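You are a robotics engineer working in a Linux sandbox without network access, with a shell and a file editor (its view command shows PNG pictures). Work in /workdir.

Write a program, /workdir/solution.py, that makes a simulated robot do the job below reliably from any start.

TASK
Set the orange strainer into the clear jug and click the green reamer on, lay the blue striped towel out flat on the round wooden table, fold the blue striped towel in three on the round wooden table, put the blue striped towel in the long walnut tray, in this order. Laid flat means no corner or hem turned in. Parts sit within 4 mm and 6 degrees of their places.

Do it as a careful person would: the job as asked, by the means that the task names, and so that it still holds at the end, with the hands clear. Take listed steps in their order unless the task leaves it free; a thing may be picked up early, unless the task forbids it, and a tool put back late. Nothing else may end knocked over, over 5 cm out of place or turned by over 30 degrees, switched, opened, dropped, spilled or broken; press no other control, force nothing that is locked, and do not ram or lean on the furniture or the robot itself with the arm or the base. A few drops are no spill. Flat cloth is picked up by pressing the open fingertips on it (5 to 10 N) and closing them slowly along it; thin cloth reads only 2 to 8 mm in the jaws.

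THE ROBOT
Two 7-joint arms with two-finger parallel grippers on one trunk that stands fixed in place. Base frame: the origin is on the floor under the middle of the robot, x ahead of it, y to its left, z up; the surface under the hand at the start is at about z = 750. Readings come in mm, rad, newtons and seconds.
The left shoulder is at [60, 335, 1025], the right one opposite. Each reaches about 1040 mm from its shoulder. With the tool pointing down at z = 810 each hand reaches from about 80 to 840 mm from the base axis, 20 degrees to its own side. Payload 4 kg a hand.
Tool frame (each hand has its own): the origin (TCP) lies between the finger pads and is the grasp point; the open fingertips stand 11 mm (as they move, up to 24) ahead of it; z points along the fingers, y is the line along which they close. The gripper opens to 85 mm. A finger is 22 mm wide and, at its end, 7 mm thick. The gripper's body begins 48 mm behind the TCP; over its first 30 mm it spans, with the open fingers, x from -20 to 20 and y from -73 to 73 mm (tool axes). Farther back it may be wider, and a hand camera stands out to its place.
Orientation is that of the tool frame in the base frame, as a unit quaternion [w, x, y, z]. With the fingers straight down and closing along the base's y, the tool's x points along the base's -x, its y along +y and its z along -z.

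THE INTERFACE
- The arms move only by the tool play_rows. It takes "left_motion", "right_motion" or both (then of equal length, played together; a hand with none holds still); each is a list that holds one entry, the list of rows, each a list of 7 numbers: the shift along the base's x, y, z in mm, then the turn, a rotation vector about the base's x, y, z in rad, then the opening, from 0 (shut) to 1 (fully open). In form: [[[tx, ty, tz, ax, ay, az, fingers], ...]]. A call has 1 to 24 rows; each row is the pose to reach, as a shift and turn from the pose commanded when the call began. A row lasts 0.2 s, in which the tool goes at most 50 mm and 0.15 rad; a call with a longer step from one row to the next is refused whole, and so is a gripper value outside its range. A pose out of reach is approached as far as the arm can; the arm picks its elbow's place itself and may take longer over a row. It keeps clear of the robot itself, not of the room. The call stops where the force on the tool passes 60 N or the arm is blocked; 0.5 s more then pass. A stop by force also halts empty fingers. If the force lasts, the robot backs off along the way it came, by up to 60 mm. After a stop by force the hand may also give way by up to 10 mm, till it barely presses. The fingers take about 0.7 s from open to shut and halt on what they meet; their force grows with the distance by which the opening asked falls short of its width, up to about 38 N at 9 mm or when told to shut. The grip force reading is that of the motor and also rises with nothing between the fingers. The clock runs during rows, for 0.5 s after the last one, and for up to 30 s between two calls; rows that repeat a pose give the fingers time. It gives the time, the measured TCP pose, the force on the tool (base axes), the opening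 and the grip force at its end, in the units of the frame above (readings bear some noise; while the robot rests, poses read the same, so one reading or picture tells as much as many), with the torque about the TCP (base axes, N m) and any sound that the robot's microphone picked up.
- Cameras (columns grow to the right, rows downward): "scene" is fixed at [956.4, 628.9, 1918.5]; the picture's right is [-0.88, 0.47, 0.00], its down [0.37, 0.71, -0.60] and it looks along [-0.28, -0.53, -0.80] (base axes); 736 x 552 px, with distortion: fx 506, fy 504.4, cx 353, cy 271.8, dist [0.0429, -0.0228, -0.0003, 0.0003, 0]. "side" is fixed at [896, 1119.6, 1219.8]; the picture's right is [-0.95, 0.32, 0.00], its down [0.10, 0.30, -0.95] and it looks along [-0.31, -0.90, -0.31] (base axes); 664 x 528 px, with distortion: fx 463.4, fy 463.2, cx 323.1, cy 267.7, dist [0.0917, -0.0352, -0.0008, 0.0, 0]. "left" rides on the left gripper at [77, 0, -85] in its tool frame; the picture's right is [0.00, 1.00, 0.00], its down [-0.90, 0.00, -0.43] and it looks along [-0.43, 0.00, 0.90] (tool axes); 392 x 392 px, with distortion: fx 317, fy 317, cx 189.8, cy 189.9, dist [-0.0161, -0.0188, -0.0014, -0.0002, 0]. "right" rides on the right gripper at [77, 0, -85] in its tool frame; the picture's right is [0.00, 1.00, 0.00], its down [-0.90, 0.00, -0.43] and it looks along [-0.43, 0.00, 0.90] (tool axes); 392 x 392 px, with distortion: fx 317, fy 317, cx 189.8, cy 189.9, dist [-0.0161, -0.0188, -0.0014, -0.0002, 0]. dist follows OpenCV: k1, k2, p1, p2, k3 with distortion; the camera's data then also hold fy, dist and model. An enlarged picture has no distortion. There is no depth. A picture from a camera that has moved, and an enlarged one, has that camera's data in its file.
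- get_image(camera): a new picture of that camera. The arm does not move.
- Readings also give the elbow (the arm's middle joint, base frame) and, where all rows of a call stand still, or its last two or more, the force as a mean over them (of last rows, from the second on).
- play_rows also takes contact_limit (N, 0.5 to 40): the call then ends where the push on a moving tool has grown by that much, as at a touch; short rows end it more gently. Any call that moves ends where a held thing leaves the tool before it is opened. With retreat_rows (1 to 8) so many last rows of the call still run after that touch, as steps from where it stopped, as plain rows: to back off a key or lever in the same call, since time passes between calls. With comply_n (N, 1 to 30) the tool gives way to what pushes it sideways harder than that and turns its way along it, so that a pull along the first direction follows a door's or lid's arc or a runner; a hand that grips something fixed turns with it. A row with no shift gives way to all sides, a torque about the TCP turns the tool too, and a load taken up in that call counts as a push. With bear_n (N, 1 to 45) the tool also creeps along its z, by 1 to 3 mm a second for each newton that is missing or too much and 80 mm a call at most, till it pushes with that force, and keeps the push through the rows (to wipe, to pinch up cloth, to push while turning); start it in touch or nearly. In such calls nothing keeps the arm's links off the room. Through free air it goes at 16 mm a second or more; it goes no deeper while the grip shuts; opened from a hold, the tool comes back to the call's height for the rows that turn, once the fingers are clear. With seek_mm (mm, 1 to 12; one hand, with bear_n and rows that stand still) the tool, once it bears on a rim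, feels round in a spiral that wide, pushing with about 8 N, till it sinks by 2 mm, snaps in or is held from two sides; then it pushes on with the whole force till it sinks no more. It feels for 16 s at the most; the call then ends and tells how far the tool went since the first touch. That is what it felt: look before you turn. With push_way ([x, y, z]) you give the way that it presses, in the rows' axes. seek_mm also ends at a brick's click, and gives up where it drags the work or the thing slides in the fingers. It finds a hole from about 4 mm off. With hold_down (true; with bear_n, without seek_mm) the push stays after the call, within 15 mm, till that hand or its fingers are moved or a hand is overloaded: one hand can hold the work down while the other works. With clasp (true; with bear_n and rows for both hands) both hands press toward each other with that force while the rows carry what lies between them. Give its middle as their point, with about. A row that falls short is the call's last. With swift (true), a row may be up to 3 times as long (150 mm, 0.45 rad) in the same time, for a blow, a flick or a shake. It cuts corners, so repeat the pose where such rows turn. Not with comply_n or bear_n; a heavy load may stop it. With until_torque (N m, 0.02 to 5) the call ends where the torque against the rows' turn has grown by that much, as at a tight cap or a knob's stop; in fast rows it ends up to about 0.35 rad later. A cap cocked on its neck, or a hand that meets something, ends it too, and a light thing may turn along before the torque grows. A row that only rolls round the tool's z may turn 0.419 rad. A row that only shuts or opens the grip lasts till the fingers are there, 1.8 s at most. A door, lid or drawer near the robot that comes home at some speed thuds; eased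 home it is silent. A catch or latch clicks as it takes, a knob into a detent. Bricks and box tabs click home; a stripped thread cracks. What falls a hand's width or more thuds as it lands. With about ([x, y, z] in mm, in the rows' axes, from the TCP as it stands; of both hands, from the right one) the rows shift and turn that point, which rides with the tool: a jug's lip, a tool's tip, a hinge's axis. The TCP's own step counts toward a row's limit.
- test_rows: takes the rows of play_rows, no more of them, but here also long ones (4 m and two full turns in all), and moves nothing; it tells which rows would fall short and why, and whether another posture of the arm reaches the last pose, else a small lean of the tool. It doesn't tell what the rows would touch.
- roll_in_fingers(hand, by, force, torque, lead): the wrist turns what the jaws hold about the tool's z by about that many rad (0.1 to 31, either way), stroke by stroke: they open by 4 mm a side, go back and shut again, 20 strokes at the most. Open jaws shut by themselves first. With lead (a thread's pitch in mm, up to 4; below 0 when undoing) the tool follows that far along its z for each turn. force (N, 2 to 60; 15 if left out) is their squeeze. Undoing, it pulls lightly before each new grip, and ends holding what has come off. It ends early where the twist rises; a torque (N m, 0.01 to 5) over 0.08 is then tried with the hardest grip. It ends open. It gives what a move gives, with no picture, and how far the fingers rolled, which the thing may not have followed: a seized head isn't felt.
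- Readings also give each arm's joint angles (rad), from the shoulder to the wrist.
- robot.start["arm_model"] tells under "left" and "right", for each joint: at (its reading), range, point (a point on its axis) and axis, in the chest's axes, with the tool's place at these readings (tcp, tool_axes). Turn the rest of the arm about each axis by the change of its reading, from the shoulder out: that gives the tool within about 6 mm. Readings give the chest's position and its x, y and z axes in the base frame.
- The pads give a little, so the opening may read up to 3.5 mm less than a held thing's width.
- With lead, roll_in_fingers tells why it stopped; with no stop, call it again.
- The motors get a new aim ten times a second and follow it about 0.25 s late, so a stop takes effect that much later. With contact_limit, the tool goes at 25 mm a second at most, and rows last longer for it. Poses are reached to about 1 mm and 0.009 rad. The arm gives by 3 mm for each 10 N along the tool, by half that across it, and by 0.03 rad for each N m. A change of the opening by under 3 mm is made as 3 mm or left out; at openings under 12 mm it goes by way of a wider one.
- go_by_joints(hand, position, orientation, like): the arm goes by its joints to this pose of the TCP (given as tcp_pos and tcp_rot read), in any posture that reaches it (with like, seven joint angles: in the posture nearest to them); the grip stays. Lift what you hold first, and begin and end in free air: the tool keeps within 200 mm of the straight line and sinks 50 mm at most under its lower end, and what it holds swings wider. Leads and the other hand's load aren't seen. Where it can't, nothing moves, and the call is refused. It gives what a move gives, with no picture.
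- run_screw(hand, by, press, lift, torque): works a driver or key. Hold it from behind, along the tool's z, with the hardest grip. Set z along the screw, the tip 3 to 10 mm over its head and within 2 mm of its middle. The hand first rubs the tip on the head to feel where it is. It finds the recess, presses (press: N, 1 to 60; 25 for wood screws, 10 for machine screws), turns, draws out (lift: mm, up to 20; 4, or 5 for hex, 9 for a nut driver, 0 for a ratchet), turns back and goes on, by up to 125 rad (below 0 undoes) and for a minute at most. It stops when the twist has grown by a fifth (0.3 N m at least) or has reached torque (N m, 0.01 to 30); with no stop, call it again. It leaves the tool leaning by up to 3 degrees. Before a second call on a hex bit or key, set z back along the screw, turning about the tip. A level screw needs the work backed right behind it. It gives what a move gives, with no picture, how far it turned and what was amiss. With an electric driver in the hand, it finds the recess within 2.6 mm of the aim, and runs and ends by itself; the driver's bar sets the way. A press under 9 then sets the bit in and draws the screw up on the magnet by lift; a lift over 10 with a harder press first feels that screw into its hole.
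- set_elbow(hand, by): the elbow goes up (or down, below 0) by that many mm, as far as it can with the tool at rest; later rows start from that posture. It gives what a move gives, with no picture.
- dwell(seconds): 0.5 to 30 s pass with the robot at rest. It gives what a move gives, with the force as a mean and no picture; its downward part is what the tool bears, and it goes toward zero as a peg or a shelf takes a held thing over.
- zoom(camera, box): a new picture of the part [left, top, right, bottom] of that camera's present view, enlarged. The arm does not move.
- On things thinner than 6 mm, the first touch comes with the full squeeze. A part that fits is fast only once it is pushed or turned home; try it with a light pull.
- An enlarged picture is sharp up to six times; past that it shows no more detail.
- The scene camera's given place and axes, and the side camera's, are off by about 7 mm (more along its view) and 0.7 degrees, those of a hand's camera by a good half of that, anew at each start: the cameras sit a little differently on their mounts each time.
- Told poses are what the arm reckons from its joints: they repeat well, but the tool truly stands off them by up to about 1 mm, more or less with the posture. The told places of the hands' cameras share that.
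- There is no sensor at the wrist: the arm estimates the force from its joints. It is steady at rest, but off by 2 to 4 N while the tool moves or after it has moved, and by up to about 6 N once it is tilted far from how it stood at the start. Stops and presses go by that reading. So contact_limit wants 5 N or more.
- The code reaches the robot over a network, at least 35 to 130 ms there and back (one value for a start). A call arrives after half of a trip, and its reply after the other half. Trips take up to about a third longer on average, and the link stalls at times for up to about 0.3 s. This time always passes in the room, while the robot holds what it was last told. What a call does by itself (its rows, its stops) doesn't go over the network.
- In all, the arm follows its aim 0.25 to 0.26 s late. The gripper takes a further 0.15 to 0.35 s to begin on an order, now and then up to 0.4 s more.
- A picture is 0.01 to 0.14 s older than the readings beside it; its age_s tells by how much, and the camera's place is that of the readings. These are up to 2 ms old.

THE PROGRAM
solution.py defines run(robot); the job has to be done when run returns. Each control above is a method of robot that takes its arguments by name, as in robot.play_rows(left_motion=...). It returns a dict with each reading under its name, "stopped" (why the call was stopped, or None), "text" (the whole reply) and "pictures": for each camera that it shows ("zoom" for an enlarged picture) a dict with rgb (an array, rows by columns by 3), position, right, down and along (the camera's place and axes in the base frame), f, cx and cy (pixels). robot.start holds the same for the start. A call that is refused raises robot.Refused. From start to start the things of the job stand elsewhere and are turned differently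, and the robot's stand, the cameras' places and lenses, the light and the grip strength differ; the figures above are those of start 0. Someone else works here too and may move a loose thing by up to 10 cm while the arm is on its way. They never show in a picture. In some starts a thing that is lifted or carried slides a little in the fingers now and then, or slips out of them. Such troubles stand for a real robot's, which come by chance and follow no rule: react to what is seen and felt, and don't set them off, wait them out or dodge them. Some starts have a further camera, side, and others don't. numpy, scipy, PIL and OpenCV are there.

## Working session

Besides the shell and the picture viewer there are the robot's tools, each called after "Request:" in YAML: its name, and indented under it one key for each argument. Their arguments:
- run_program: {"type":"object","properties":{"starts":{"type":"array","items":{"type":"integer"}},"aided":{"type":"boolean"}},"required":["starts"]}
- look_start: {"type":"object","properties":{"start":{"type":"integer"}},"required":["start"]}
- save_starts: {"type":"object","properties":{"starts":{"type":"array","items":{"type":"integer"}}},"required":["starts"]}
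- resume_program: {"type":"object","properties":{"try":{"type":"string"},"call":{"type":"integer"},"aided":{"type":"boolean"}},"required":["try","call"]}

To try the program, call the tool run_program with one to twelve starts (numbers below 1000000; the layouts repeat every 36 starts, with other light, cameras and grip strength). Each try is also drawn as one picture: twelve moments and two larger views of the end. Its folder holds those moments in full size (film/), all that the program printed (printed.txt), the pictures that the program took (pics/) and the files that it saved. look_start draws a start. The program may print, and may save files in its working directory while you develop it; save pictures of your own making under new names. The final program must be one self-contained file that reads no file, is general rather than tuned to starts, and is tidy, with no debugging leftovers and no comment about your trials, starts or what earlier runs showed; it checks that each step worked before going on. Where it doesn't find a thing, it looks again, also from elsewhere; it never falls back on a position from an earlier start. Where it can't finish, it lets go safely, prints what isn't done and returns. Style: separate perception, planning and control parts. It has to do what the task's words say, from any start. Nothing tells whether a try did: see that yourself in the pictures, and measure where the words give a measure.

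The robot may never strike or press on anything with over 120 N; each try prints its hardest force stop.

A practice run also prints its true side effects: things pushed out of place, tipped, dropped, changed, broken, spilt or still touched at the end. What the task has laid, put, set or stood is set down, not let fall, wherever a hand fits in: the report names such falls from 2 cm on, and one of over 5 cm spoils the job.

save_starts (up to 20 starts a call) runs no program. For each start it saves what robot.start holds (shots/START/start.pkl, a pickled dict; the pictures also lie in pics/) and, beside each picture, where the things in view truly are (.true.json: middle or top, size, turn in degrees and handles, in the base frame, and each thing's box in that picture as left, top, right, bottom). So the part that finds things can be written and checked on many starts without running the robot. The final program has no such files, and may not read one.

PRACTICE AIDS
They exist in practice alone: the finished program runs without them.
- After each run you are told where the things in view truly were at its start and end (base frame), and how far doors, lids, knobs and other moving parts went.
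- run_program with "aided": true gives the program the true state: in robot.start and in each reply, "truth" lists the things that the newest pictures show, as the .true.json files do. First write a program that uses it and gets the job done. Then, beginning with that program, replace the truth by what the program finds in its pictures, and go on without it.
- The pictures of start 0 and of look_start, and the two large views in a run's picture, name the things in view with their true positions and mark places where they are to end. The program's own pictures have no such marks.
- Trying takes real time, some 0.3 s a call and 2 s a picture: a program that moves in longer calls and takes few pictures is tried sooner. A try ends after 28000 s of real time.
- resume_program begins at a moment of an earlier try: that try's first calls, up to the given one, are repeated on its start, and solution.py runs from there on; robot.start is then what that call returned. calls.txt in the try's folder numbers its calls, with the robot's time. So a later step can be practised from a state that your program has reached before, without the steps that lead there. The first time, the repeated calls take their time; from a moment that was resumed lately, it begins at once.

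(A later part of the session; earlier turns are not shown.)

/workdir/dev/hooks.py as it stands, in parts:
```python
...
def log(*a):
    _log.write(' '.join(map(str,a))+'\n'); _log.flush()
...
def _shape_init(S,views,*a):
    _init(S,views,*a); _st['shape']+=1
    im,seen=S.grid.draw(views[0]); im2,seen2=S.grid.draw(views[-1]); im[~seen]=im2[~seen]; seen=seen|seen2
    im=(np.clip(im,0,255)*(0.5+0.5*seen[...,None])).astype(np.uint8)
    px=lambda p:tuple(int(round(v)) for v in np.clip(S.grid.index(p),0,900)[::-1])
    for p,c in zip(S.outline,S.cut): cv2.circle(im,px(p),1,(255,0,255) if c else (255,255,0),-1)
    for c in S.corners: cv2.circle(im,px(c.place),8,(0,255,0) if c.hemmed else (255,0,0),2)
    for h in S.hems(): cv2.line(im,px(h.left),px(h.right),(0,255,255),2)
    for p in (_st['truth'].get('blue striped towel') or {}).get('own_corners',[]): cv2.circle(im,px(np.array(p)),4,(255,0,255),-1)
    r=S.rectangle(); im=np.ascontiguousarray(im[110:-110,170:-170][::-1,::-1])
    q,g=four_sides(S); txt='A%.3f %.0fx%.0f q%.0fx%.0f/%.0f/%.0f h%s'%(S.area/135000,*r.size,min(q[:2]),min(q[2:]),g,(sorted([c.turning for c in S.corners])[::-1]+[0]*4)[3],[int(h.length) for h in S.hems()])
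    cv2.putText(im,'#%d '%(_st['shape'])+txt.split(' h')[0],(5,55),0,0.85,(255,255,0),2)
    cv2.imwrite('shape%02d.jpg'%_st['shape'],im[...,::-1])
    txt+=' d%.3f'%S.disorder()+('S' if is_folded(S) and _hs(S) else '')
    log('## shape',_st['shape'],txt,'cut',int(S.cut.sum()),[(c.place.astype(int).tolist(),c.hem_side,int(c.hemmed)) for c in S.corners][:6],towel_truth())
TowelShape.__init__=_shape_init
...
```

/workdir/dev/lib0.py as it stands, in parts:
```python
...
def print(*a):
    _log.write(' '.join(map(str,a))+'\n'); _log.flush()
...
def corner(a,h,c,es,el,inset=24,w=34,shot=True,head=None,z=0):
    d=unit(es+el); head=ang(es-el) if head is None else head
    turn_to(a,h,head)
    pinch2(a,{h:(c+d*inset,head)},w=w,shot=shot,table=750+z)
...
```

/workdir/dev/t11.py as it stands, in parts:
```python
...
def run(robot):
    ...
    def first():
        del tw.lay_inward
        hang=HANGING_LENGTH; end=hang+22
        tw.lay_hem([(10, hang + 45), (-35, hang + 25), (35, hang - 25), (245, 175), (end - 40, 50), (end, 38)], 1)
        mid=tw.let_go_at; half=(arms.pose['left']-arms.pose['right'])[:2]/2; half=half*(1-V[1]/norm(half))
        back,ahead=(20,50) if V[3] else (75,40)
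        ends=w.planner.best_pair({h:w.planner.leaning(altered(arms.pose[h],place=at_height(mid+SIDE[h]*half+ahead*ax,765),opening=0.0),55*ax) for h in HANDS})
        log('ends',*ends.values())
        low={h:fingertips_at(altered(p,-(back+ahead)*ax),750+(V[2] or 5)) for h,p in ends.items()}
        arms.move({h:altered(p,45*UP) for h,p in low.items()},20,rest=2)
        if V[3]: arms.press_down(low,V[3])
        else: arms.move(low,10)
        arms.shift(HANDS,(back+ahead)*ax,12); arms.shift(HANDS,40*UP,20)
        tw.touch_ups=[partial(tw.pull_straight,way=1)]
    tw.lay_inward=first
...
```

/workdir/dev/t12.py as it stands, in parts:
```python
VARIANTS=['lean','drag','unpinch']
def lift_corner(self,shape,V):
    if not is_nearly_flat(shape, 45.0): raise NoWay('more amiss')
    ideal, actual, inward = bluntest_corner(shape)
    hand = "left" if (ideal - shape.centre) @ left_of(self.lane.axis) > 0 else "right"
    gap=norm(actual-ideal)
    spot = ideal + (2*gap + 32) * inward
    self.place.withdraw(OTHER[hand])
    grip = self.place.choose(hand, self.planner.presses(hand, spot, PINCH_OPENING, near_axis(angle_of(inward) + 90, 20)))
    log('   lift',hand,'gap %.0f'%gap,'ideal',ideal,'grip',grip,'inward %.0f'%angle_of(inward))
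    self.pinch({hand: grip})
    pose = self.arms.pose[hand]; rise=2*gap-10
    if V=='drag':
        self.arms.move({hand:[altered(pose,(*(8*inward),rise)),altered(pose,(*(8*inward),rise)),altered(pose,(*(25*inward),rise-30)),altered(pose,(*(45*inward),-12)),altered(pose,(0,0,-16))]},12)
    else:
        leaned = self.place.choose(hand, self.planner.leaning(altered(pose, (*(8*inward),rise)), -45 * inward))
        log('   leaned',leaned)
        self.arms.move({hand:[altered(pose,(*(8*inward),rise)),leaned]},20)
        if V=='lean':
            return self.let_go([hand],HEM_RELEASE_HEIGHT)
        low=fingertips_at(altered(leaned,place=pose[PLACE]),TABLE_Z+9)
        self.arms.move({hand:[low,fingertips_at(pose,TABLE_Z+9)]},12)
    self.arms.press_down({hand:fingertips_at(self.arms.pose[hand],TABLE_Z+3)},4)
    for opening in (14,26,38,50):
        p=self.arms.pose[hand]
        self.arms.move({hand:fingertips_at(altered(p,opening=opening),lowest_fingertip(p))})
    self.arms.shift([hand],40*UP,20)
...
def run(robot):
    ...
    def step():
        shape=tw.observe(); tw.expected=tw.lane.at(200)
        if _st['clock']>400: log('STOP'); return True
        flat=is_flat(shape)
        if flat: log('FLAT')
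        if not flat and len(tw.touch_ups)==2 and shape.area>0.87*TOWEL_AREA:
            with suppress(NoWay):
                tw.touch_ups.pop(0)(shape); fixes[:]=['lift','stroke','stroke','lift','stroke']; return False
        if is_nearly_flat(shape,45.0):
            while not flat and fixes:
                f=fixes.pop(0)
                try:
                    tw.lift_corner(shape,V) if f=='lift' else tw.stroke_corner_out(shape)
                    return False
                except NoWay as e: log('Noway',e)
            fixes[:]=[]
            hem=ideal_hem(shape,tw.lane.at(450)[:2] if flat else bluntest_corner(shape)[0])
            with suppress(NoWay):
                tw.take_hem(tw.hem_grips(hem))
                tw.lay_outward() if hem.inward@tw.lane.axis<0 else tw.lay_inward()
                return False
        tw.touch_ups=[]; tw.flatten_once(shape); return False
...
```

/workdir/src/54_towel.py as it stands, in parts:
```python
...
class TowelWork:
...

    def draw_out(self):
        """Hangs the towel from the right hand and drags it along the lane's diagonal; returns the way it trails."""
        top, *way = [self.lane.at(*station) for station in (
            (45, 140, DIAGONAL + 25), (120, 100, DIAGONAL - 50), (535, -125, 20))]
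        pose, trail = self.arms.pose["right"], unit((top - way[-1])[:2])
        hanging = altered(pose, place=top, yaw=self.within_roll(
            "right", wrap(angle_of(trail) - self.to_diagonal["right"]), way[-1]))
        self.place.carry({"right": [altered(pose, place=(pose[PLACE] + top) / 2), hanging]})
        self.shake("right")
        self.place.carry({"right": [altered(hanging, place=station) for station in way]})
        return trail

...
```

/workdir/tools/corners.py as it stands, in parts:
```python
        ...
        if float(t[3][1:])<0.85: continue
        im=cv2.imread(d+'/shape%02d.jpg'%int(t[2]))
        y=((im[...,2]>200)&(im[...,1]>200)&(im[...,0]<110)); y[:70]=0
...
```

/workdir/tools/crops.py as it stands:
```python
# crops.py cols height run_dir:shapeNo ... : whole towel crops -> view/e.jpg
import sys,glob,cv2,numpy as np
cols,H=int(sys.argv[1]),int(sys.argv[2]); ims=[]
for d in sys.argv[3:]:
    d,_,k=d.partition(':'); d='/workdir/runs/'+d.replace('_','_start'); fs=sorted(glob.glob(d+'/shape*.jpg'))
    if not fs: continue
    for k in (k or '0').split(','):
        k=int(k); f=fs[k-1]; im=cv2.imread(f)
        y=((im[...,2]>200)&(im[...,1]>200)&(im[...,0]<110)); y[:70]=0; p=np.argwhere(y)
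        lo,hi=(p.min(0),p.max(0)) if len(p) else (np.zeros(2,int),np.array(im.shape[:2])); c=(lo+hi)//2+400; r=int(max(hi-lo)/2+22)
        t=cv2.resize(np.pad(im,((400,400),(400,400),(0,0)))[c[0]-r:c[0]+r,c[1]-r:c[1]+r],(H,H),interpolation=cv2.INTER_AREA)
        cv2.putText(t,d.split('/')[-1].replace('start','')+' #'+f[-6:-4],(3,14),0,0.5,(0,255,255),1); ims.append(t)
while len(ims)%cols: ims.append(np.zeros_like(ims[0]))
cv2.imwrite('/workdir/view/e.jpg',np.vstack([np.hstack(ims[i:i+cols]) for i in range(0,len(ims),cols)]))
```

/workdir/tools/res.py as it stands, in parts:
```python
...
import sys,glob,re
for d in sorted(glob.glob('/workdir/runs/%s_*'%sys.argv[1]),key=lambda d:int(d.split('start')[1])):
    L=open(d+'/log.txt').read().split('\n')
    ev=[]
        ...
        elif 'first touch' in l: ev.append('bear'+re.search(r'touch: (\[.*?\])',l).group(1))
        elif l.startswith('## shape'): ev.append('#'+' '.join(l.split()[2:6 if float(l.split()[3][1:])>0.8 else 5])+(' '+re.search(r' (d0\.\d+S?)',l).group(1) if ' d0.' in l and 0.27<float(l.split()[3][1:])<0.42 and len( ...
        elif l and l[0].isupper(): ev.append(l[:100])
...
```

Request:
run_program:
  starts: [0,1,2,3,4,7,12,13,16,24,29,35]
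  aided: true

```text
start 0: the program ran to its end; ended at 433 s after 163 calls; force stops 0; side effects: none; picture: runs/073_start0/film.png
truly, at the start (base frame, mm): press jug middle [566.0, -41.0, 784.0], turned -90.0 degrees; press strainer middle [651.0, -41.0, 767.0], turned -90.0 degrees; reamer middle [606.0, 44.0, 776.0], turned -90.0 degrees; blue striped towel middle [536.0, -268.0, 770.0], its own corners [[426.0, -225.0, 756.0], [435.0, -333.0, 753.0], [564.0, -295.0, 780.0], [633.0, -205.0, 751.0]], 24% lying open; round wooden table top [783.0, -281.0, 750.0], turned -90.0 degrees; long walnut tray inside top [671.0, -556.0, 755.0], turned -90.0 degrees; press tray middle [606.0, -1.0, 756.0], turned -90.0 degrees
truly, at the end (base frame, mm): press jug middle [566.0, -41.0, 784.0], turned -90.0 degrees; press strainer middle [651.0, -41.0, 767.0], turned -90.0 degrees; reamer middle [606.0, 44.0, 776.0], turned -90.0 degrees; blue striped towel middle [621.0, -263.0, 751.0], its own corners [[400.0, -116.0, 757.0], [402.0, -409.0, 751.0], [832.0, -407.0, 751.0], [825.0, -124.0, 752.0]], 98% lying open; round wooden table top [783.0, -281.0, 750.0], turned -90.0 degrees; long walnut tray inside top [671.0, -556.0, 755.0], turned -90.0 degrees

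start 1: the program ran to its end; ended at 406 s after 157 calls; force stops 0; side effects: none; picture: runs/073_start1/film.png
truly, at the start (base frame, mm): press jug middle [516.0, 59.0, 784.0], turned -90.0 degrees; press strainer middle [601.0, 59.0, 767.0], turned -90.0 degrees; reamer middle [556.0, 144.0, 776.0], turned -90.0 degrees; blue striped towel middle [486.0, -168.0, 770.0], its own corners [[376.0, -125.0, 756.0], [385.0, -233.0, 753.0], [514.0, -195.0, 780.0], [583.0, -105.0, 751.0]], 24% lying open; round wooden table top [733.0, -181.0, 750.0], turned -90.0 degrees; long walnut tray inside top [621.0, -456.0, 755.0], turned -90.0 degrees; press tray middle [556.0, 99.0, 756.0], turned -90.0 degrees; long walnut tray middle [621.0, -456.0, 762.0], turned -90.0 degrees
truly, at the end (base frame, mm): press jug middle [516.0, 59.0, 784.0], turned -90.0 degrees; press strainer middle [601.0, 59.0, 767.0], turned -90.0 degrees; reamer middle [556.0, 144.0, 776.0], turned -90.0 degrees; blue striped towel middle [569.0, -166.0, 751.0], its own corners [[352.0, -12.0, 752.0], [345.0, -308.0, 752.0], [786.0, -318.0, 751.0], [777.0, -25.0, 752.0]], 100% lying open; round wooden table top [733.0, -181.0, 750.0], turned -90.0 degrees; long walnut tray inside top [621.0, -456.0, 755.0], turned -90.0 degrees; press tray middle [556.0, 99.0, 756.0], turned -90.0 degrees

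start 2: the program ran to its end; ended at 408 s after 164 calls; force stops 0; side effects: none; picture: runs/073_start2/film.png
truly, at the start (base frame, mm): press jug middle [616.0, -41.0, 784.0], turned -90.0 degrees; press strainer middle [701.0, -41.0, 767.0], turned -90.0 degrees; reamer middle [656.0, 44.0, 776.0], turned -90.0 degrees; blue striped towel middle [586.0, -268.0, 770.0], its own corners [[476.0, -225.0, 756.0], [485.0, -333.0, 753.0], [614.0, -295.0, 780.0], [683.0, -205.0, 751.0]], 24% lying open; round wooden table top [833.0, -281.0, 750.0], turned -90.0 degrees; long walnut tray inside top [721.0, -556.0, 755.0], turned -90.0 degrees; press tray middle [656.0, -1.0, 756.0], turned -90.0 degrees
truly, at the end (base frame, mm): press jug middle [616.0, -41.0, 784.0], turned -90.0 degrees; press strainer middle [701.0, -41.0, 767.0], turned -90.0 degrees; reamer middle [656.0, 44.0, 776.0], turned -90.0 degrees; blue striped towel middle [637.0, -284.0, 751.0], its own corners [[409.0, -149.0, 751.0], [425.0, -442.0, 751.0], [863.0, -416.0, 751.0], [846.0, -128.0, 751.0]], 100% lying open; round wooden table top [833.0, -281.0, 750.0], turned -90.0 degrees; long walnut tray inside top [721.0, -556.0, 755.0], turned -90.0 degrees

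start 3: the program ran to its end; ended at 404 s after 158 calls; force stops 0; side effects: none; picture: runs/073_start3/film.png
truly, at the start (base frame, mm): press jug middle [616.0, -91.0, 784.0], turned -90.0 degrees; press strainer middle [701.0, -91.0, 767.0], turned -90.0 degrees; reamer middle [656.0, -6.0, 776.0], turned -90.0 degrees; blue striped towel middle [586.0, -318.0, 770.0], its own corners [[476.0, -275.0, 756.0], [485.0, -383.0, 753.0], [614.0, -345.0, 780.0], [683.0, -255.0, 751.0]], 24% lying open; round wooden table top [833.0, -331.0, 750.0], turned -90.0 degrees; long walnut tray inside top [721.0, -606.0, 755.0], turned -90.0 degrees; press tray middle [656.0, -51.0, 756.0], turned -90.0 degrees
truly, at the end (base frame, mm): press jug middle [616.0, -91.0, 784.0], turned -90.0 degrees; press strainer middle [701.0, -91.0, 767.0], turned -90.0 degrees; reamer middle [656.0, -6.0, 776.0], turned -90.0 degrees; blue striped towel middle [676.0, -319.0, 751.0], its own corners [[449.0, -180.0, 751.0], [461.0, -476.0, 751.0], [899.0, -452.0, 751.0], [877.0, -170.0, 751.0]], 99% lying open; round wooden table top [833.0, -331.0, 750.0], turned -90.0 degrees; long walnut tray inside top [721.0, -606.0, 755.0], turned -90.0 degrees

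start 4: the program ran to its end; ended at 404 s after 157 calls; force stops 0; side effects: none; picture: runs/073_start4/film.png
truly, at the start (base frame, mm): press jug middle [666.0, 9.0, 784.0], turned -90.0 degrees; press strainer middle [751.0, 9.0, 767.0], turned -90.0 degrees; reamer middle [706.0, 94.0, 776.0], turned -90.0 degrees; blue striped towel middle [636.0, -218.0, 770.0], its own corners [[526.0, -175.0, 756.0], [535.0, -283.0, 753.0], [664.0, -245.0, 780.0], [733.0, -155.0, 751.0]], 24% lying open; round wooden table top [883.0, -231.0, 750.0], turned -90.0 degrees; long walnut tray inside top [771.0, -506.0, 755.0], turned -90.0 degrees; press tray middle [706.0, 49.0, 756.0], turned -90.0 degrees
truly, at the end (base frame, mm): press jug middle [666.0, 9.0, 784.0], turned -90.0 degrees; press strainer middle [751.0, 9.0, 767.0], turned -90.0 degrees; reamer middle [706.0, 94.0, 776.0], turned -90.0 degrees; blue striped towel middle [643.0, -201.0, 752.0], its own corners [[423.0, -76.0, 751.0], [441.0, -364.0, 754.0], [874.0, -319.0, 752.0], [846.0, -47.0, 751.0]], 98% lying open; round wooden table top [883.0, -231.0, 750.0], turned -90.0 degrees; long walnut tray inside top [771.0, -506.0, 755.0], turned -90.0 degrees

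start 7: the program ran to its end; ended at 423 s after 187 calls; force stops 0; side effects: none; picture: runs/073_start7/film.png
truly, at the start (base frame, mm): press jug middle [566.0, 9.0, 784.0], turned -90.0 degrees; press strainer middle [651.0, 9.0, 767.0], turned -90.0 degrees; reamer middle [606.0, 94.0, 776.0], turned -90.0 degrees; blue striped towel middle [536.0, -218.0, 770.0], its own corners [[426.0, -175.0, 756.0], [435.0, -283.0, 753.0], [564.0, -245.0, 780.0], [633.0, -155.0, 751.0]], 24% lying open; round wooden table top [783.0, -231.0, 750.0], turned -90.0 degrees; long walnut tray inside top [671.0, -506.0, 755.0], turned -90.0 degrees; press tray middle [606.0, 49.0, 756.0], turned -90.0 degrees
truly, at the end (base frame, mm): press jug middle [566.0, 9.0, 784.0], turned -90.0 degrees; press strainer middle [651.0, 9.0, 767.0], turned -90.0 degrees; reamer middle [606.0, 94.0, 776.0], turned -90.0 degrees; blue striped towel middle [554.0, -228.0, 751.0], its own corners [[337.0, -74.0, 751.0], [340.0, -355.0, 751.0], [770.0, -378.0, 751.0], [771.0, -86.0, 751.0]], 100% lying open; round wooden table top [783.0, -231.0, 750.0], turned -90.0 degrees; long walnut tray inside top [671.0, -506.0, 755.0], turned -90.0 degrees

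start 12: the program ran to its end; ended at 423 s after 169 calls; force stops 0; side effects: none; picture: runs/073_start12/film.png
truly, at the start (base frame, mm): press jug middle [616.0, -141.0, 784.0], turned -90.0 degrees; press strainer middle [701.0, -141.0, 767.0], turned -90.0 degrees; reamer middle [656.0, -56.0, 776.0], turned -90.0 degrees; blue striped towel middle [586.0, -368.0, 770.0], its own corners [[476.0, -325.0, 756.0], [485.0, -433.0, 753.0], [614.0, -395.0, 780.0], [683.0, -305.0, 751.0]], 24% lying open; round wooden table top [833.0, -381.0, 750.0], turned -90.0 degrees; long walnut tray inside top [721.0, -656.0, 755.0], turned -90.0 degrees; press tray middle [656.0, -101.0, 756.0], turned -90.0 degrees
truly, at the end (base frame, mm): press jug middle [616.0, -141.0, 784.0], turned -90.0 degrees; press strainer middle [701.0, -141.0, 767.0], turned -90.0 degrees; reamer middle [656.0, -56.0, 776.0], turned -90.0 degrees; blue striped towel middle [685.0, -397.0, 752.0], its own corners [[458.0, -262.0, 751.0], [480.0, -549.0, 751.0], [901.0, -517.0, 751.0], [882.0, -266.0, 751.0]], 96% lying open; round wooden table top [833.0, -381.0, 750.0], turned -90.0 degrees; long walnut tray inside top [721.0, -656.0, 755.0], turned -90.0 degrees; checked napkin middle [348.0, 536.0, 619.0], its own corners [[449.0, 600.0, 601.0], [445.0, 515.0, 601.0], [367.0, 398.0, 601.0], [273.0, 579.0, 605.0]], 29% lying open

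start 13: the program ran to its end; ended at 421 s after 163 calls; force stops 0; side effects: none; picture: runs/073_start13/film.png
truly, at the start (base frame, mm): press jug middle [666.0, 9.0, 784.0], turned -90.0 degrees; press strainer middle [751.0, 9.0, 767.0], turned -90.0 degrees; reamer middle [706.0, 94.0, 776.0], turned -90.0 degrees; blue striped towel middle [636.0, -218.0, 770.0], its own corners [[526.0, -175.0, 756.0], [535.0, -283.0, 753.0], [664.0, -245.0, 780.0], [733.0, -155.0, 751.0]], 24% lying open; round wooden table top [883.0, -231.0, 750.0], turned -90.0 degrees; long walnut tray inside top [771.0, -506.0, 755.0], turned -90.0 degrees
truly, at the end (base frame, mm): press jug middle [666.0, 9.0, 784.0], turned -90.0 degrees; press strainer middle [751.0, 9.0, 767.0], turned -90.0 degrees; reamer middle [706.0, 94.0, 776.0], turned -90.0 degrees; blue striped towel middle [683.0, -225.0, 751.0], its own corners [[461.0, -83.0, 759.0], [469.0, -368.0, 752.0], [908.0, -362.0, 753.0], [898.0, -82.0, 751.0]], 99% lying open; round wooden table top [883.0, -231.0, 750.0], turned -90.0 degrees; long walnut tray inside top [771.0, -506.0, 755.0], turned -90.0 degrees

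start 16: the program ran to its end; ended at 405 s after 162 calls; force stops 0; side effects: none; picture: runs/073_start16/film.png
truly, at the start (base frame, mm): press jug middle [616.0, -141.0, 784.0], turned -90.0 degrees; press strainer middle [701.0, -141.0, 767.0], turned -90.0 degrees; reamer middle [656.0, -56.0, 776.0], turned -90.0 degrees; blue striped towel middle [586.0, -368.0, 770.0], its own corners [[476.0, -325.0, 756.0], [485.0, -433.0, 753.0], [614.0, -395.0, 780.0], [683.0, -305.0, 751.0]], 24% lying open; round wooden table top [833.0, -381.0, 750.0], turned -90.0 degrees; long walnut tray inside top [721.0, -656.0, 755.0], turned -90.0 degrees; press tray middle [656.0, -101.0, 756.0], turned -90.0 degrees
truly, at the end (base frame, mm): press jug middle [616.0, -141.0, 784.0], turned -90.0 degrees; press strainer middle [701.0, -141.0, 767.0], turned -90.0 degrees; reamer middle [656.0, -56.0, 776.0], turned -90.0 degrees; blue striped towel middle [629.0, -375.0, 752.0], its own corners [[442.0, -237.0, 776.0], [465.0, -506.0, 778.0], [852.0, -521.0, 751.0], [827.0, -247.0, 751.0]], 92% lying open; round wooden table top [833.0, -381.0, 750.0], turned -90.0 degrees; long walnut tray inside top [721.0, -656.0, 755.0], turned -90.0 degrees; checked napkin middle [348.0, 536.0, 619.0], its own corners [[449.0, 600.0, 601.0], [445.0, 515.0, 601.0], [367.0, 398.0, 601.0], [273.0, 579.0, 605.0]], 29% lying open

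start 24: the program ran to its end; ended at 441 s after 180 calls; force stops 0; side effects: none; picture: runs/073_start24/film.png
truly, at the start (base frame, mm): press jug middle [666.0, 59.0, 784.0], turned -90.0 degrees; press strainer middle [751.0, 59.0, 767.0], turned -90.0 degrees; reamer middle [706.0, 144.0, 776.0], turned -90.0 degrees; blue striped towel middle [636.0, -168.0, 770.0], its own corners [[526.0, -125.0, 756.0], [535.0, -233.0, 753.0], [664.0, -195.0, 780.0], [733.0, -105.0, 751.0]], 24% lying open; round wooden table top [883.0, -181.0, 750.0], turned -90.0 degrees; long walnut tray inside top [771.0, -456.0, 755.0], turned -90.0 degrees; press tray middle [706.0, 99.0, 756.0], turned -90.0 degrees
truly, at the end (base frame, mm): press jug middle [666.0, 59.0, 784.0], turned -90.0 degrees; press strainer middle [751.0, 59.0, 767.0], turned -90.0 degrees; reamer middle [706.0, 144.0, 776.0], turned -90.0 degrees; blue striped towel middle [649.0, -169.0, 766.0], its own corners [[507.0, -135.0, 761.0], [545.0, -183.0, 759.0], [659.0, -243.0, 759.0], [779.0, -164.0, 751.0]], 29% lying open; round wooden table top [883.0, -181.0, 750.0], turned -90.0 degrees; long walnut tray inside top [771.0, -456.0, 755.0], turned -90.0 degrees
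Trying anew: what was held has slipped

start 29: the program ran to its end; ended at 432 s after 164 calls; force stops 0; side effects: none; picture: runs/073_start29/film.png
truly, at the start (base frame, mm): press jug middle [516.0, 9.0, 784.0], turned -90.0 degrees; press strainer middle [601.0, 9.0, 767.0], turned -90.0 degrees; reamer middle [556.0, 94.0, 776.0], turned -90.0 degrees; blue striped towel middle [486.0, -218.0, 770.0], its own corners [[376.0, -175.0, 756.0], [385.0, -283.0, 753.0], [514.0, -245.0, 780.0], [583.0, -155.0, 751.0]], 24% lying open; round wooden table top [733.0, -231.0, 750.0], turned -90.0 degrees; long walnut tray inside top [621.0, -506.0, 755.0], turned -90.0 degrees; press tray middle [556.0, 49.0, 756.0], turned -90.0 degrees; long walnut tray middle [621.0, -506.0, 762.0], turned -90.0 degrees
truly, at the end (base frame, mm): press jug middle [516.0, 9.0, 784.0], turned -90.0 degrees; press strainer middle [601.0, 9.0, 767.0], turned -90.0 degrees; reamer middle [556.0, 94.0, 776.0], turned -90.0 degrees; blue striped towel middle [578.0, -212.0, 752.0], its own corners [[361.0, -63.0, 755.0], [358.0, -356.0, 751.0], [791.0, -356.0, 761.0], [776.0, -76.0, 752.0]], 96% lying open; round wooden table top [733.0, -231.0, 750.0], turned -90.0 degrees; long walnut tray inside top [621.0, -506.0, 755.0], turned -90.0 degrees

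start 35: the program ran to its end; ended at 412 s after 161 calls; force stops 0; side effects: none; picture: runs/073_start35/film.png
truly, at the start (base frame, mm): press jug middle [616.0, -141.0, 784.0], turned -90.0 degrees; press strainer middle [701.0, -141.0, 767.0], turned -90.0 degrees; reamer middle [656.0, -56.0, 776.0], turned -90.0 degrees; blue striped towel middle [586.0, -368.0, 770.0], its own corners [[476.0, -325.0, 756.0], [485.0, -433.0, 753.0], [614.0, -395.0, 780.0], [683.0, -305.0, 751.0]], 24% lying open; round wooden table top [833.0, -381.0, 750.0], turned -90.0 degrees; long walnut tray inside top [721.0, -656.0, 755.0], turned -90.0 degrees; press tray middle [656.0, -101.0, 756.0], turned -90.0 degrees
truly, at the end (base frame, mm): press jug middle [616.0, -141.0, 784.0], turned -90.0 degrees; press strainer middle [701.0, -141.0, 767.0], turned -90.0 degrees; reamer middle [656.0, -56.0, 776.0], turned -90.0 degrees; blue striped towel middle [678.0, -382.0, 753.0], its own corners [[441.0, -264.0, 751.0], [501.0, -532.0, 751.0], [866.0, -507.0, 751.0], [871.0, -234.0, 753.0]], 93% lying open; round wooden table top [833.0, -381.0, 750.0], turned -90.0 degrees; long walnut tray inside top [721.0, -656.0, 755.0], turned -90.0 degrees; checked napkin middle [348.0, 536.0, 619.0], its own corners [[449.0, 600.0, 601.0], [445.0, 515.0, 601.0], [367.0, 398.0, 601.0], [273.0, 579.0, 605.0]], 29% lying open
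```

```bash
cd /workdir; cat > tools/seq.py <<'E'
# seq.py NNN : per run, the sequence of towel actions with gap, truth sides, top height
import sys,glob,re
SHORT={'pull_straight':'pull','stroke_corner_out':'stroke','lift_corner':'LIFT','lay_inward':'IN','lay_outward':'OUT','draw_out':'draw','fold':'FOLD','stow':'STOW','loosen':'loosen'}
for d in sorted(glob.glob('/workdir/runs/%s_*'%sys.argv[1]),key=lambda d:int(d.split('start')[1])):
    ev=[]
    for l in open(d+'/log.txt').read().split('\n'):
        w=l.split()
        if l.startswith('>> ') and w[1] in SHORT: ev.append(('| ' if w[1].startswith('lay') else '')+SHORT[w[1]])
        elif l.startswith('## shape'):
            A=float(w[3][1:]); m=re.search(r' S(\d+),(\d+),(\d+),(\d+) top(\d+)',l); q=w[5].split('/')
            if A>0.87: ev.append('#%s g%s/%s'%(w[2],q[1],q[2])+(' [%s,%s,%s,%s]^%d'%(*m.groups()[:4],int(m.group(5))-750) if m and len(sys.argv)<3 else ''))
            elif len(ev)>1: ev.append('#%s A%.2f'%(w[2],A)+(' '+w[4]+' '+re.search(r' (d0\.\d+S?)',l).group(1) if 0.27<A<0.42 and 'FOLD' in ev else ''))
        elif l.startswith('FAILED'): ev.append('<'+l[7:50]+'>')
        elif l.startswith('!! ') and 'NoWay' in l: ev.append('(noway)')
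        elif l.startswith(('Variant','FLAT','DONE','END','STOP')): ev.append(l.replace('Variant ',''))
    print(d.split('/')[-1],' '.join(ev))
E
python3 tools/seq.py 073
```

```text
073_start0 drag loosen #2 A0.53 | IN #3 g12/75 [289,435,287,429]^15 FLAT | OUT #4 g8/67 [289,438,290,431]^12 FLAT | OUT #5 g14/58 [291,432,284,423]^12 FLAT | OUT #6 g18/53 [291,428,282,423]^12 pull #7 g13/59 [291,439,286,429]^9 FLAT | OUT #8 g16/52 [292,437,286,422]^11 pull #9 g12/64 [293,441,288,430]^10 FLAT | OUT #10 g20/47 [293,430,283,425]^15 STOP DONE 0 432.5
073_start1 lean loosen #2 A0.53 | IN #3 g11/61 [291,426,291,434]^17 FLAT | OUT #4 g10/69 [293,432,292,439]^10 FLAT | OUT #5 g10/70 [295,437,291,426]^15 FLAT | OUT #6 g11/74 [295,441,288,411]^17 pull #7 g7/76 [293,442,291,439]^10 #8 g7/77 [293,442,291,439]^10 FLAT | OUT #9 g7/75 [295,440,291,434]^14 FLAT | OUT #10 g7/74 [296,441,293,425]^17 STOP DONE 0 405.4
073_start2 unpinch loosen #2 A0.54 | IN #3 g14/44 [281,422,293,438]^15 pull #4 g15/56 [284,429,292,439]^20 LIFT #5 g14/54 [278,428,291,438]^17 FLAT | OUT #6 g15/47 [287,431,281,421]^20 pull #7 g11/57 [285,442,286,434]^16 FLAT | OUT #8 g12/51 [291,437,288,424]^17 pull #9 g9/61 [291,441,291,437]^11 FLAT | OUT #10 g18/58 [293,405,284,429]^33 pull #11 g9/0 [293,438,288,437]^11 #12 g9/59 [293,438,288,437]^11 STOP DONE 0 408.0
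073_start3 unpinch loosen #2 A0.53 | IN #3 g8/73 [292,437,293,437]^14 FLAT | OUT #4 g12/50 [294,439,283,432]^14 pull #5 g10/57 [294,444,287,436]^13 FLAT | OUT #6 g16/51 [295,440,286,428]^20 pull #7 g12/57 [296,444,287,435]^18 FLAT | OUT #8 g11/52 [296,435,287,424]^18 pull #9 g8/0 [296,443,288,435]^13 #10 g9/57 [296,443,288,435]^13 FLAT | OUT #11 g16/48 [296,438,282,428]^20 STOP DONE 0 404.3
073_start4 drag loosen #2 A0.55 | IN #3 g14/48 [278,439,278,422]^14 pull #4 g13/49 [285,440,278,428]^9 LIFT #5 g18/51 [284,440,273,424]^15 stroke #6 g10/49 [286,441,285,436]^12 stroke #7 g10/50 [285,441,287,436]^12 LIFT #8 g14/53 [284,439,283,425]^16 stroke #9 g8/56 [284,440,289,437]^11 FLAT | OUT #10 A0.71 | IN #11 g15/54 [288,435,273,423]^15 STOP DONE 0 403.9
073_start7 unpinch loosen #2 A0.53 | IN #3 g19/45 [282,435,273,420]^12 #4 g21/45 [282,435,273,420]^12 pull #5 g17/42 [284,437,272,427]^12 LIFT #6 g20/48 [263,410,276,424]^11 | OUT #7 g21/36 [274,420,287,417]^16 pull #8 g17/48 [274,425,292,438]^11 LIFT #9 g21/48 [264,413,292,437]^16 | OUT #10 g17/46 [284,427,287,414]^17 pull #11 g12/40 [287,439,292,433]^14 LIFT #12 g23/60 [269,419,292,436]^13 stroke #13 g12/53 [281,430,292,434]^13 STOP DONE 0 423.2
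073_start12 lean loosen #2 A0.54 | IN #3 g14/47 [285,428,277,418]^17 pull #4 g13/48 [291,438,277,425]^13 LIFT #5 g45/43 [290,437,246,396]^24 stroke (noway) stroke (noway) LIFT #6 A0.77 | IN #7 g17/56 [285,425,273,423]^11 pull #8 g16/54 [288,434,271,427]^10 LIFT #9 g31/51 [286,432,266,400]^18 stroke #10 g14/52 [287,433,278,424]^10 stroke #11 g14/54 [287,434,278,426]^10 FLAT | OUT #12 g20/50 [287,422,251,424]^14 STOP DONE 0 423.1
073_start13 lean loosen #2 A0.54 | IN #3 g14/65 [284,436,291,436]^12 pull #4 g9/70 [285,440,290,443]^10 | IN #5 g15/74 [279,407,292,406]^27 pull #6 g9/77 [286,442,292,445]^10 FLAT | OUT #7 g31/43 [286,416,216,418]^31 pull #8 g18/0 [294,441,265,427]^11 #9 g17/62 [294,441,265,427]^11 #10 g17/50 [294,441,265,427]^11 LIFT #11 g57/40 [291,443,234,391]^23 | IN #12 g21/55 [278,435,277,431]^17 pull #13 g14/67 [285,439,280,437]^10 STOP DONE 0 420.9
073_start16 drag loosen #2 A0.55 | IN #3 g18/50 [280,430,276,404]^28 pull #4 g13/48 [292,439,275,427]^14 LIFT #5 g22/54 [291,437,267,410]^18 stroke #6 g14/59 [291,438,278,426]^13 FLAT | OUT #7 g21/43 [293,431,272,420]^14 pull #8 g18/45 [293,443,273,425]^9 LIFT #9 g26/58 [294,441,271,398]^13 | IN #10 g17/50 [269,384,278,381]^28 pull #11 g16/45 [269,387,275,385]^28 STOP DONE 0 405.1
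073_start24 drag loosen #2 A0.55 | IN #3 g13/56 [293,442,293,437]^12 FLAT | OUT #4 g14/71 [293,442,289,422]^16 pull #5 g17/0 [294,442,290,440]^8 #6 g13/68 [294,442,290,440]^8 #7 g14/61 [294,442,290,440]^8 FLAT | OUT #8 g22/73 [295,440,271,421]^17 pull #9 g18/0 [294,442,275,438]^16 #10 g20/0 [294,442,275,438]^16 #11 g18/79 [294,442,275,438]^16 LIFT #12 g20/0 [295,399,272,437]^29 #13 g22/0 [295,399,272,437]^29 | IN #14 g11/67 [287,435,289,435]^16 FLAT | OUT <what was held has slipped> #15 A0.27 STOP DONE 0 441.1
073_start29 unpinch loosen #2 A0.53 | IN #3 g20/48 [279,429,274,420]^13 pull #4 g15/50 [283,439,275,430]^12 LIFT #5 g23/58 [281,437,269,420]^13 stroke #6 g14/62 [283,437,278,429]^12 FLAT | OUT #7 g20/66 [285,433,264,415]^22 pull #8 g19/0 [287,438,267,415]^22 #9 g21/56 [287,438,267,415]^22 | IN #10 g15/69 [289,431,291,437]^14 pull #11 g9/63 [292,438,288,439]^15 FLAT | OUT #12 g9/61 [293,433,280,415]^17 STOP DONE 0 431.4
073_start35 lean loosen #2 A0.56 | IN #3 g13/50 [285,431,277,421]^14 pull #4 g13/49 [285,439,279,430]^10 LIFT #5 g41/38 [285,438,260,398]^20 stroke (noway) stroke (noway) LIFT #6 A0.80 | IN #7 A0.84 | OUT #8 g21/59 [273,364,270,425]^30 pull #9 g16/0 [273,390,276,430]^20 #10 g16/0 [273,390,276,430]^20 #11 g18/56 [273,390,276,430]^20 | OUT #12 g18/47 [274,365,273,431]^23 STOP DONE 0 412.0
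```

```bash
cd /workdir; cat > tools/corner.py <<'E'
# corner.py cols H run:shape,shape:cornerIdx ... : enlarged crops round a true corner
import sys,glob,cv2,re,numpy as np
cols,H=int(sys.argv[1]),int(sys.argv[2]); ims=[]
for a in sys.argv[3:]:
    d,ks,c=a.split(':'); d='/workdir/runs/'+d.replace('_','_start')
    for k in ks.split(','):
        im=cv2.imread(d+'/shape%02d.jpg'%int(k))
        m=((im[...,2]>190)&(im[...,0]>190)&(im[...,1]<90)).astype(np.uint8); n,_,st,ce=cv2.connectedComponentsWithStats(m)
        ce=ce[1:][(st[1:,4]>15)&(st[1:,2]<14)&(st[1:,3]<14)]
        w={'A':(-1,1),'B':(1,1),'C':(1,-1),'D':(-1,-1)}[c]; p=ce[np.argmax(ce@w)].astype(int)-15*np.array(w)+100; r=55
        t=cv2.resize(np.pad(im,((100,100),(100,100),(0,0)))[p[1]-r:p[1]+r,p[0]-r:p[0]+r],(H,H),interpolation=cv2.INTER_CUBIC)
        cv2.putText(t,a.split(':')[0]+' #'+k,(3,H-6),0,0.5,(0,255,255),1); ims.append(t)
while len(ims)%cols: ims.append(np.zeros_like(ims[0]))
cv2.imwrite('/workdir/view/e.jpg',np.vstack([np.hstack(ims[i:i+cols]) for i in range(0,len(ims),cols)]))
E
python3 tools/corner.py 7 220 073_4:3,4,5,6,7,8,9:D 073_12:3,4,5,7,8,9,10:D 073_7:3,5,6:D 073_29:3,4,5,6:D 073_16:3,4,5,6,7,8,9:D; ls runs/073_start4/pics | tail -30 | tr '\n' ' '
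```

```text
079_right.json 079_right.png 099_right.json 099_right.png 101_right.json 101_right.png 108_right.json 108_right.png 110_right.json 110_right.png 117_right.json 117_right.png 120_right.json 120_right.png 139_right.json 139_right.png 142_right.json 142_right.png 149_right.json 149_right.png 151_right.json 151_right.png 171_right.json 171_right.png 173_right.json 173_right.png 190_right.json 190_right.png 192_right.json 192_right.png 
```

View /workdir/view/e.jpg

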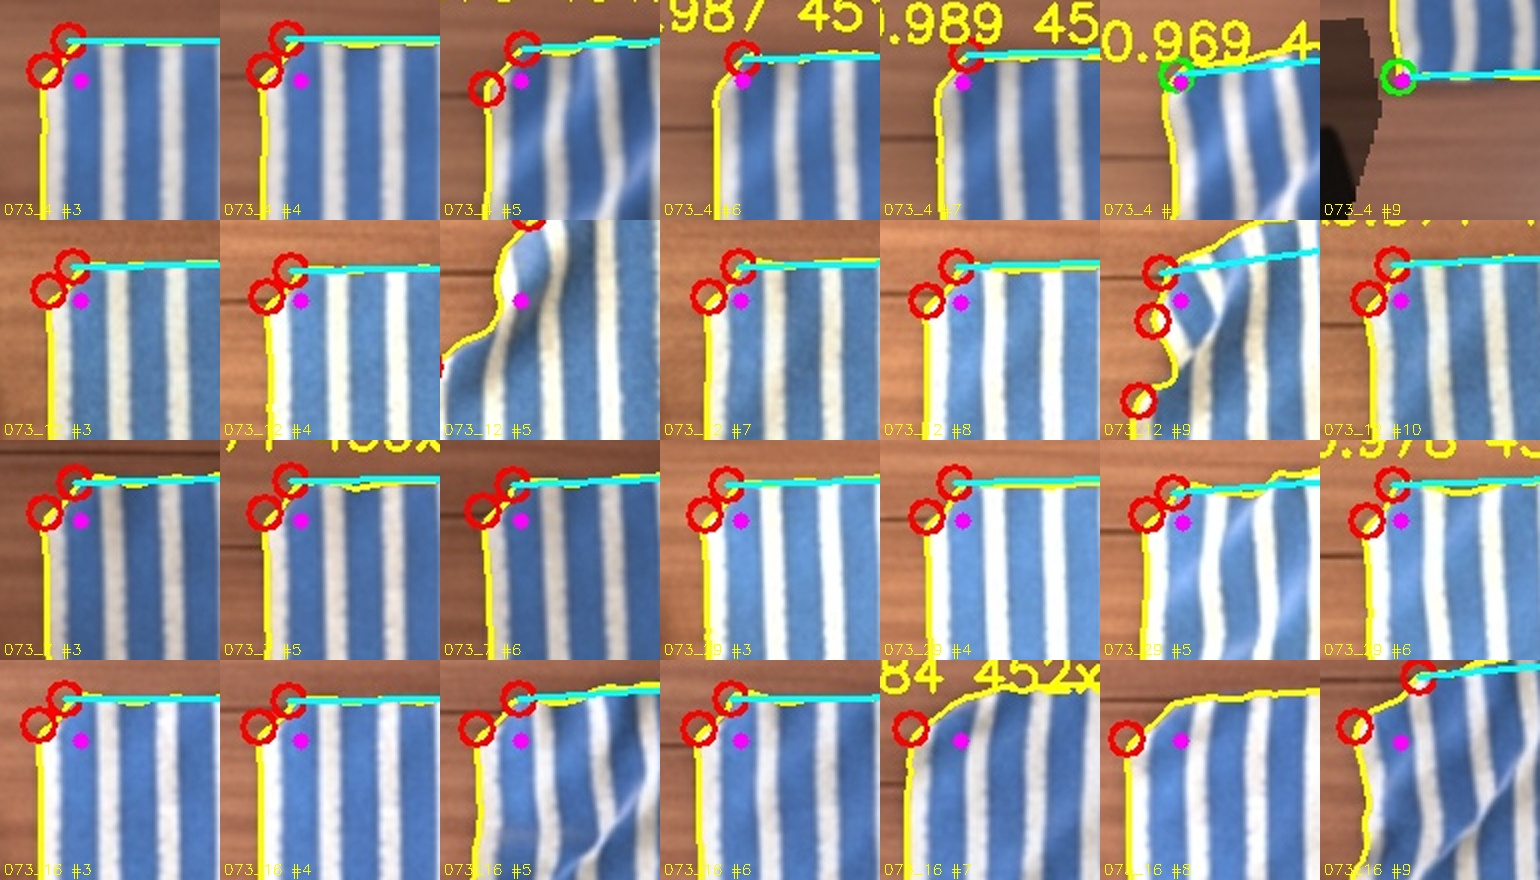

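```bash
cd /workdir; python3 tools/crops.py 5 330 073_4:1,2 073_7:2 073_12:2 073_16:2 073_29:2 073_35:2 073_0:2 073_1:2 073_3:2 073_24:2 073_13:2 073_2:2; grep -h "## shape 2" runs/073_start{4,7,12,16,29,35,0,1,3,24,13,2}/log.txt | sed 's/.* T\[/T[/'
```

```text
T[[571, -126, 751], [571, -276, 754], [959, -378, 751], [938, -253, 751]] S150,401,126,388 top804 open0.56
T[[475, -126, 751], [473, -278, 753], [855, -377, 751], [840, -260, 751]] S152,394,117,388 top804 open0.55
T[[524, -274, 751], [519, -425, 755], [907, -526, 751], [896, -399, 751]] S151,400,127,392 top804 open0.56
T[[522, -276, 751], [523, -429, 753], [908, -523, 751], [890, -402, 751]] S153,396,122,388 top804 open0.56
T[[423, -127, 751], [426, -285, 753], [801, -375, 751], [792, -260, 751]] S158,385,115,392 top802 open0.55
T[[523, -277, 751], [522, -428, 754], [914, -524, 751], [894, -399, 751]] S151,403,126,390 top803 open0.57
T[[470, -179, 751], [481, -336, 753], [852, -429, 751], [846, -310, 751]] S157,382,119,398 top802 open0.55
T[[424, -76, 751], [423, -230, 753], [802, -326, 751], [791, -211, 751]] S154,390,115,391 top804 open0.54
T[[524, -225, 751], [520, -376, 754], [906, -479, 751], [894, -358, 751]] S151,399,121,393 top804 open0.55
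T[[568, -81, 751], [579, -232, 753], [961, -324, 751], [944, -197, 751]] S151,392,128,393 top802 open0.57
T[[569, -130, 751], [578, -279, 754], [963, -374, 751], [943, -247, 751]] S149,396,128,391 top802 open0.57
T[[526, -177, 751], [525, -330, 753], [905, -428, 751], [898, -300, 751]] S153,392,128,391 top803 open0.56
```

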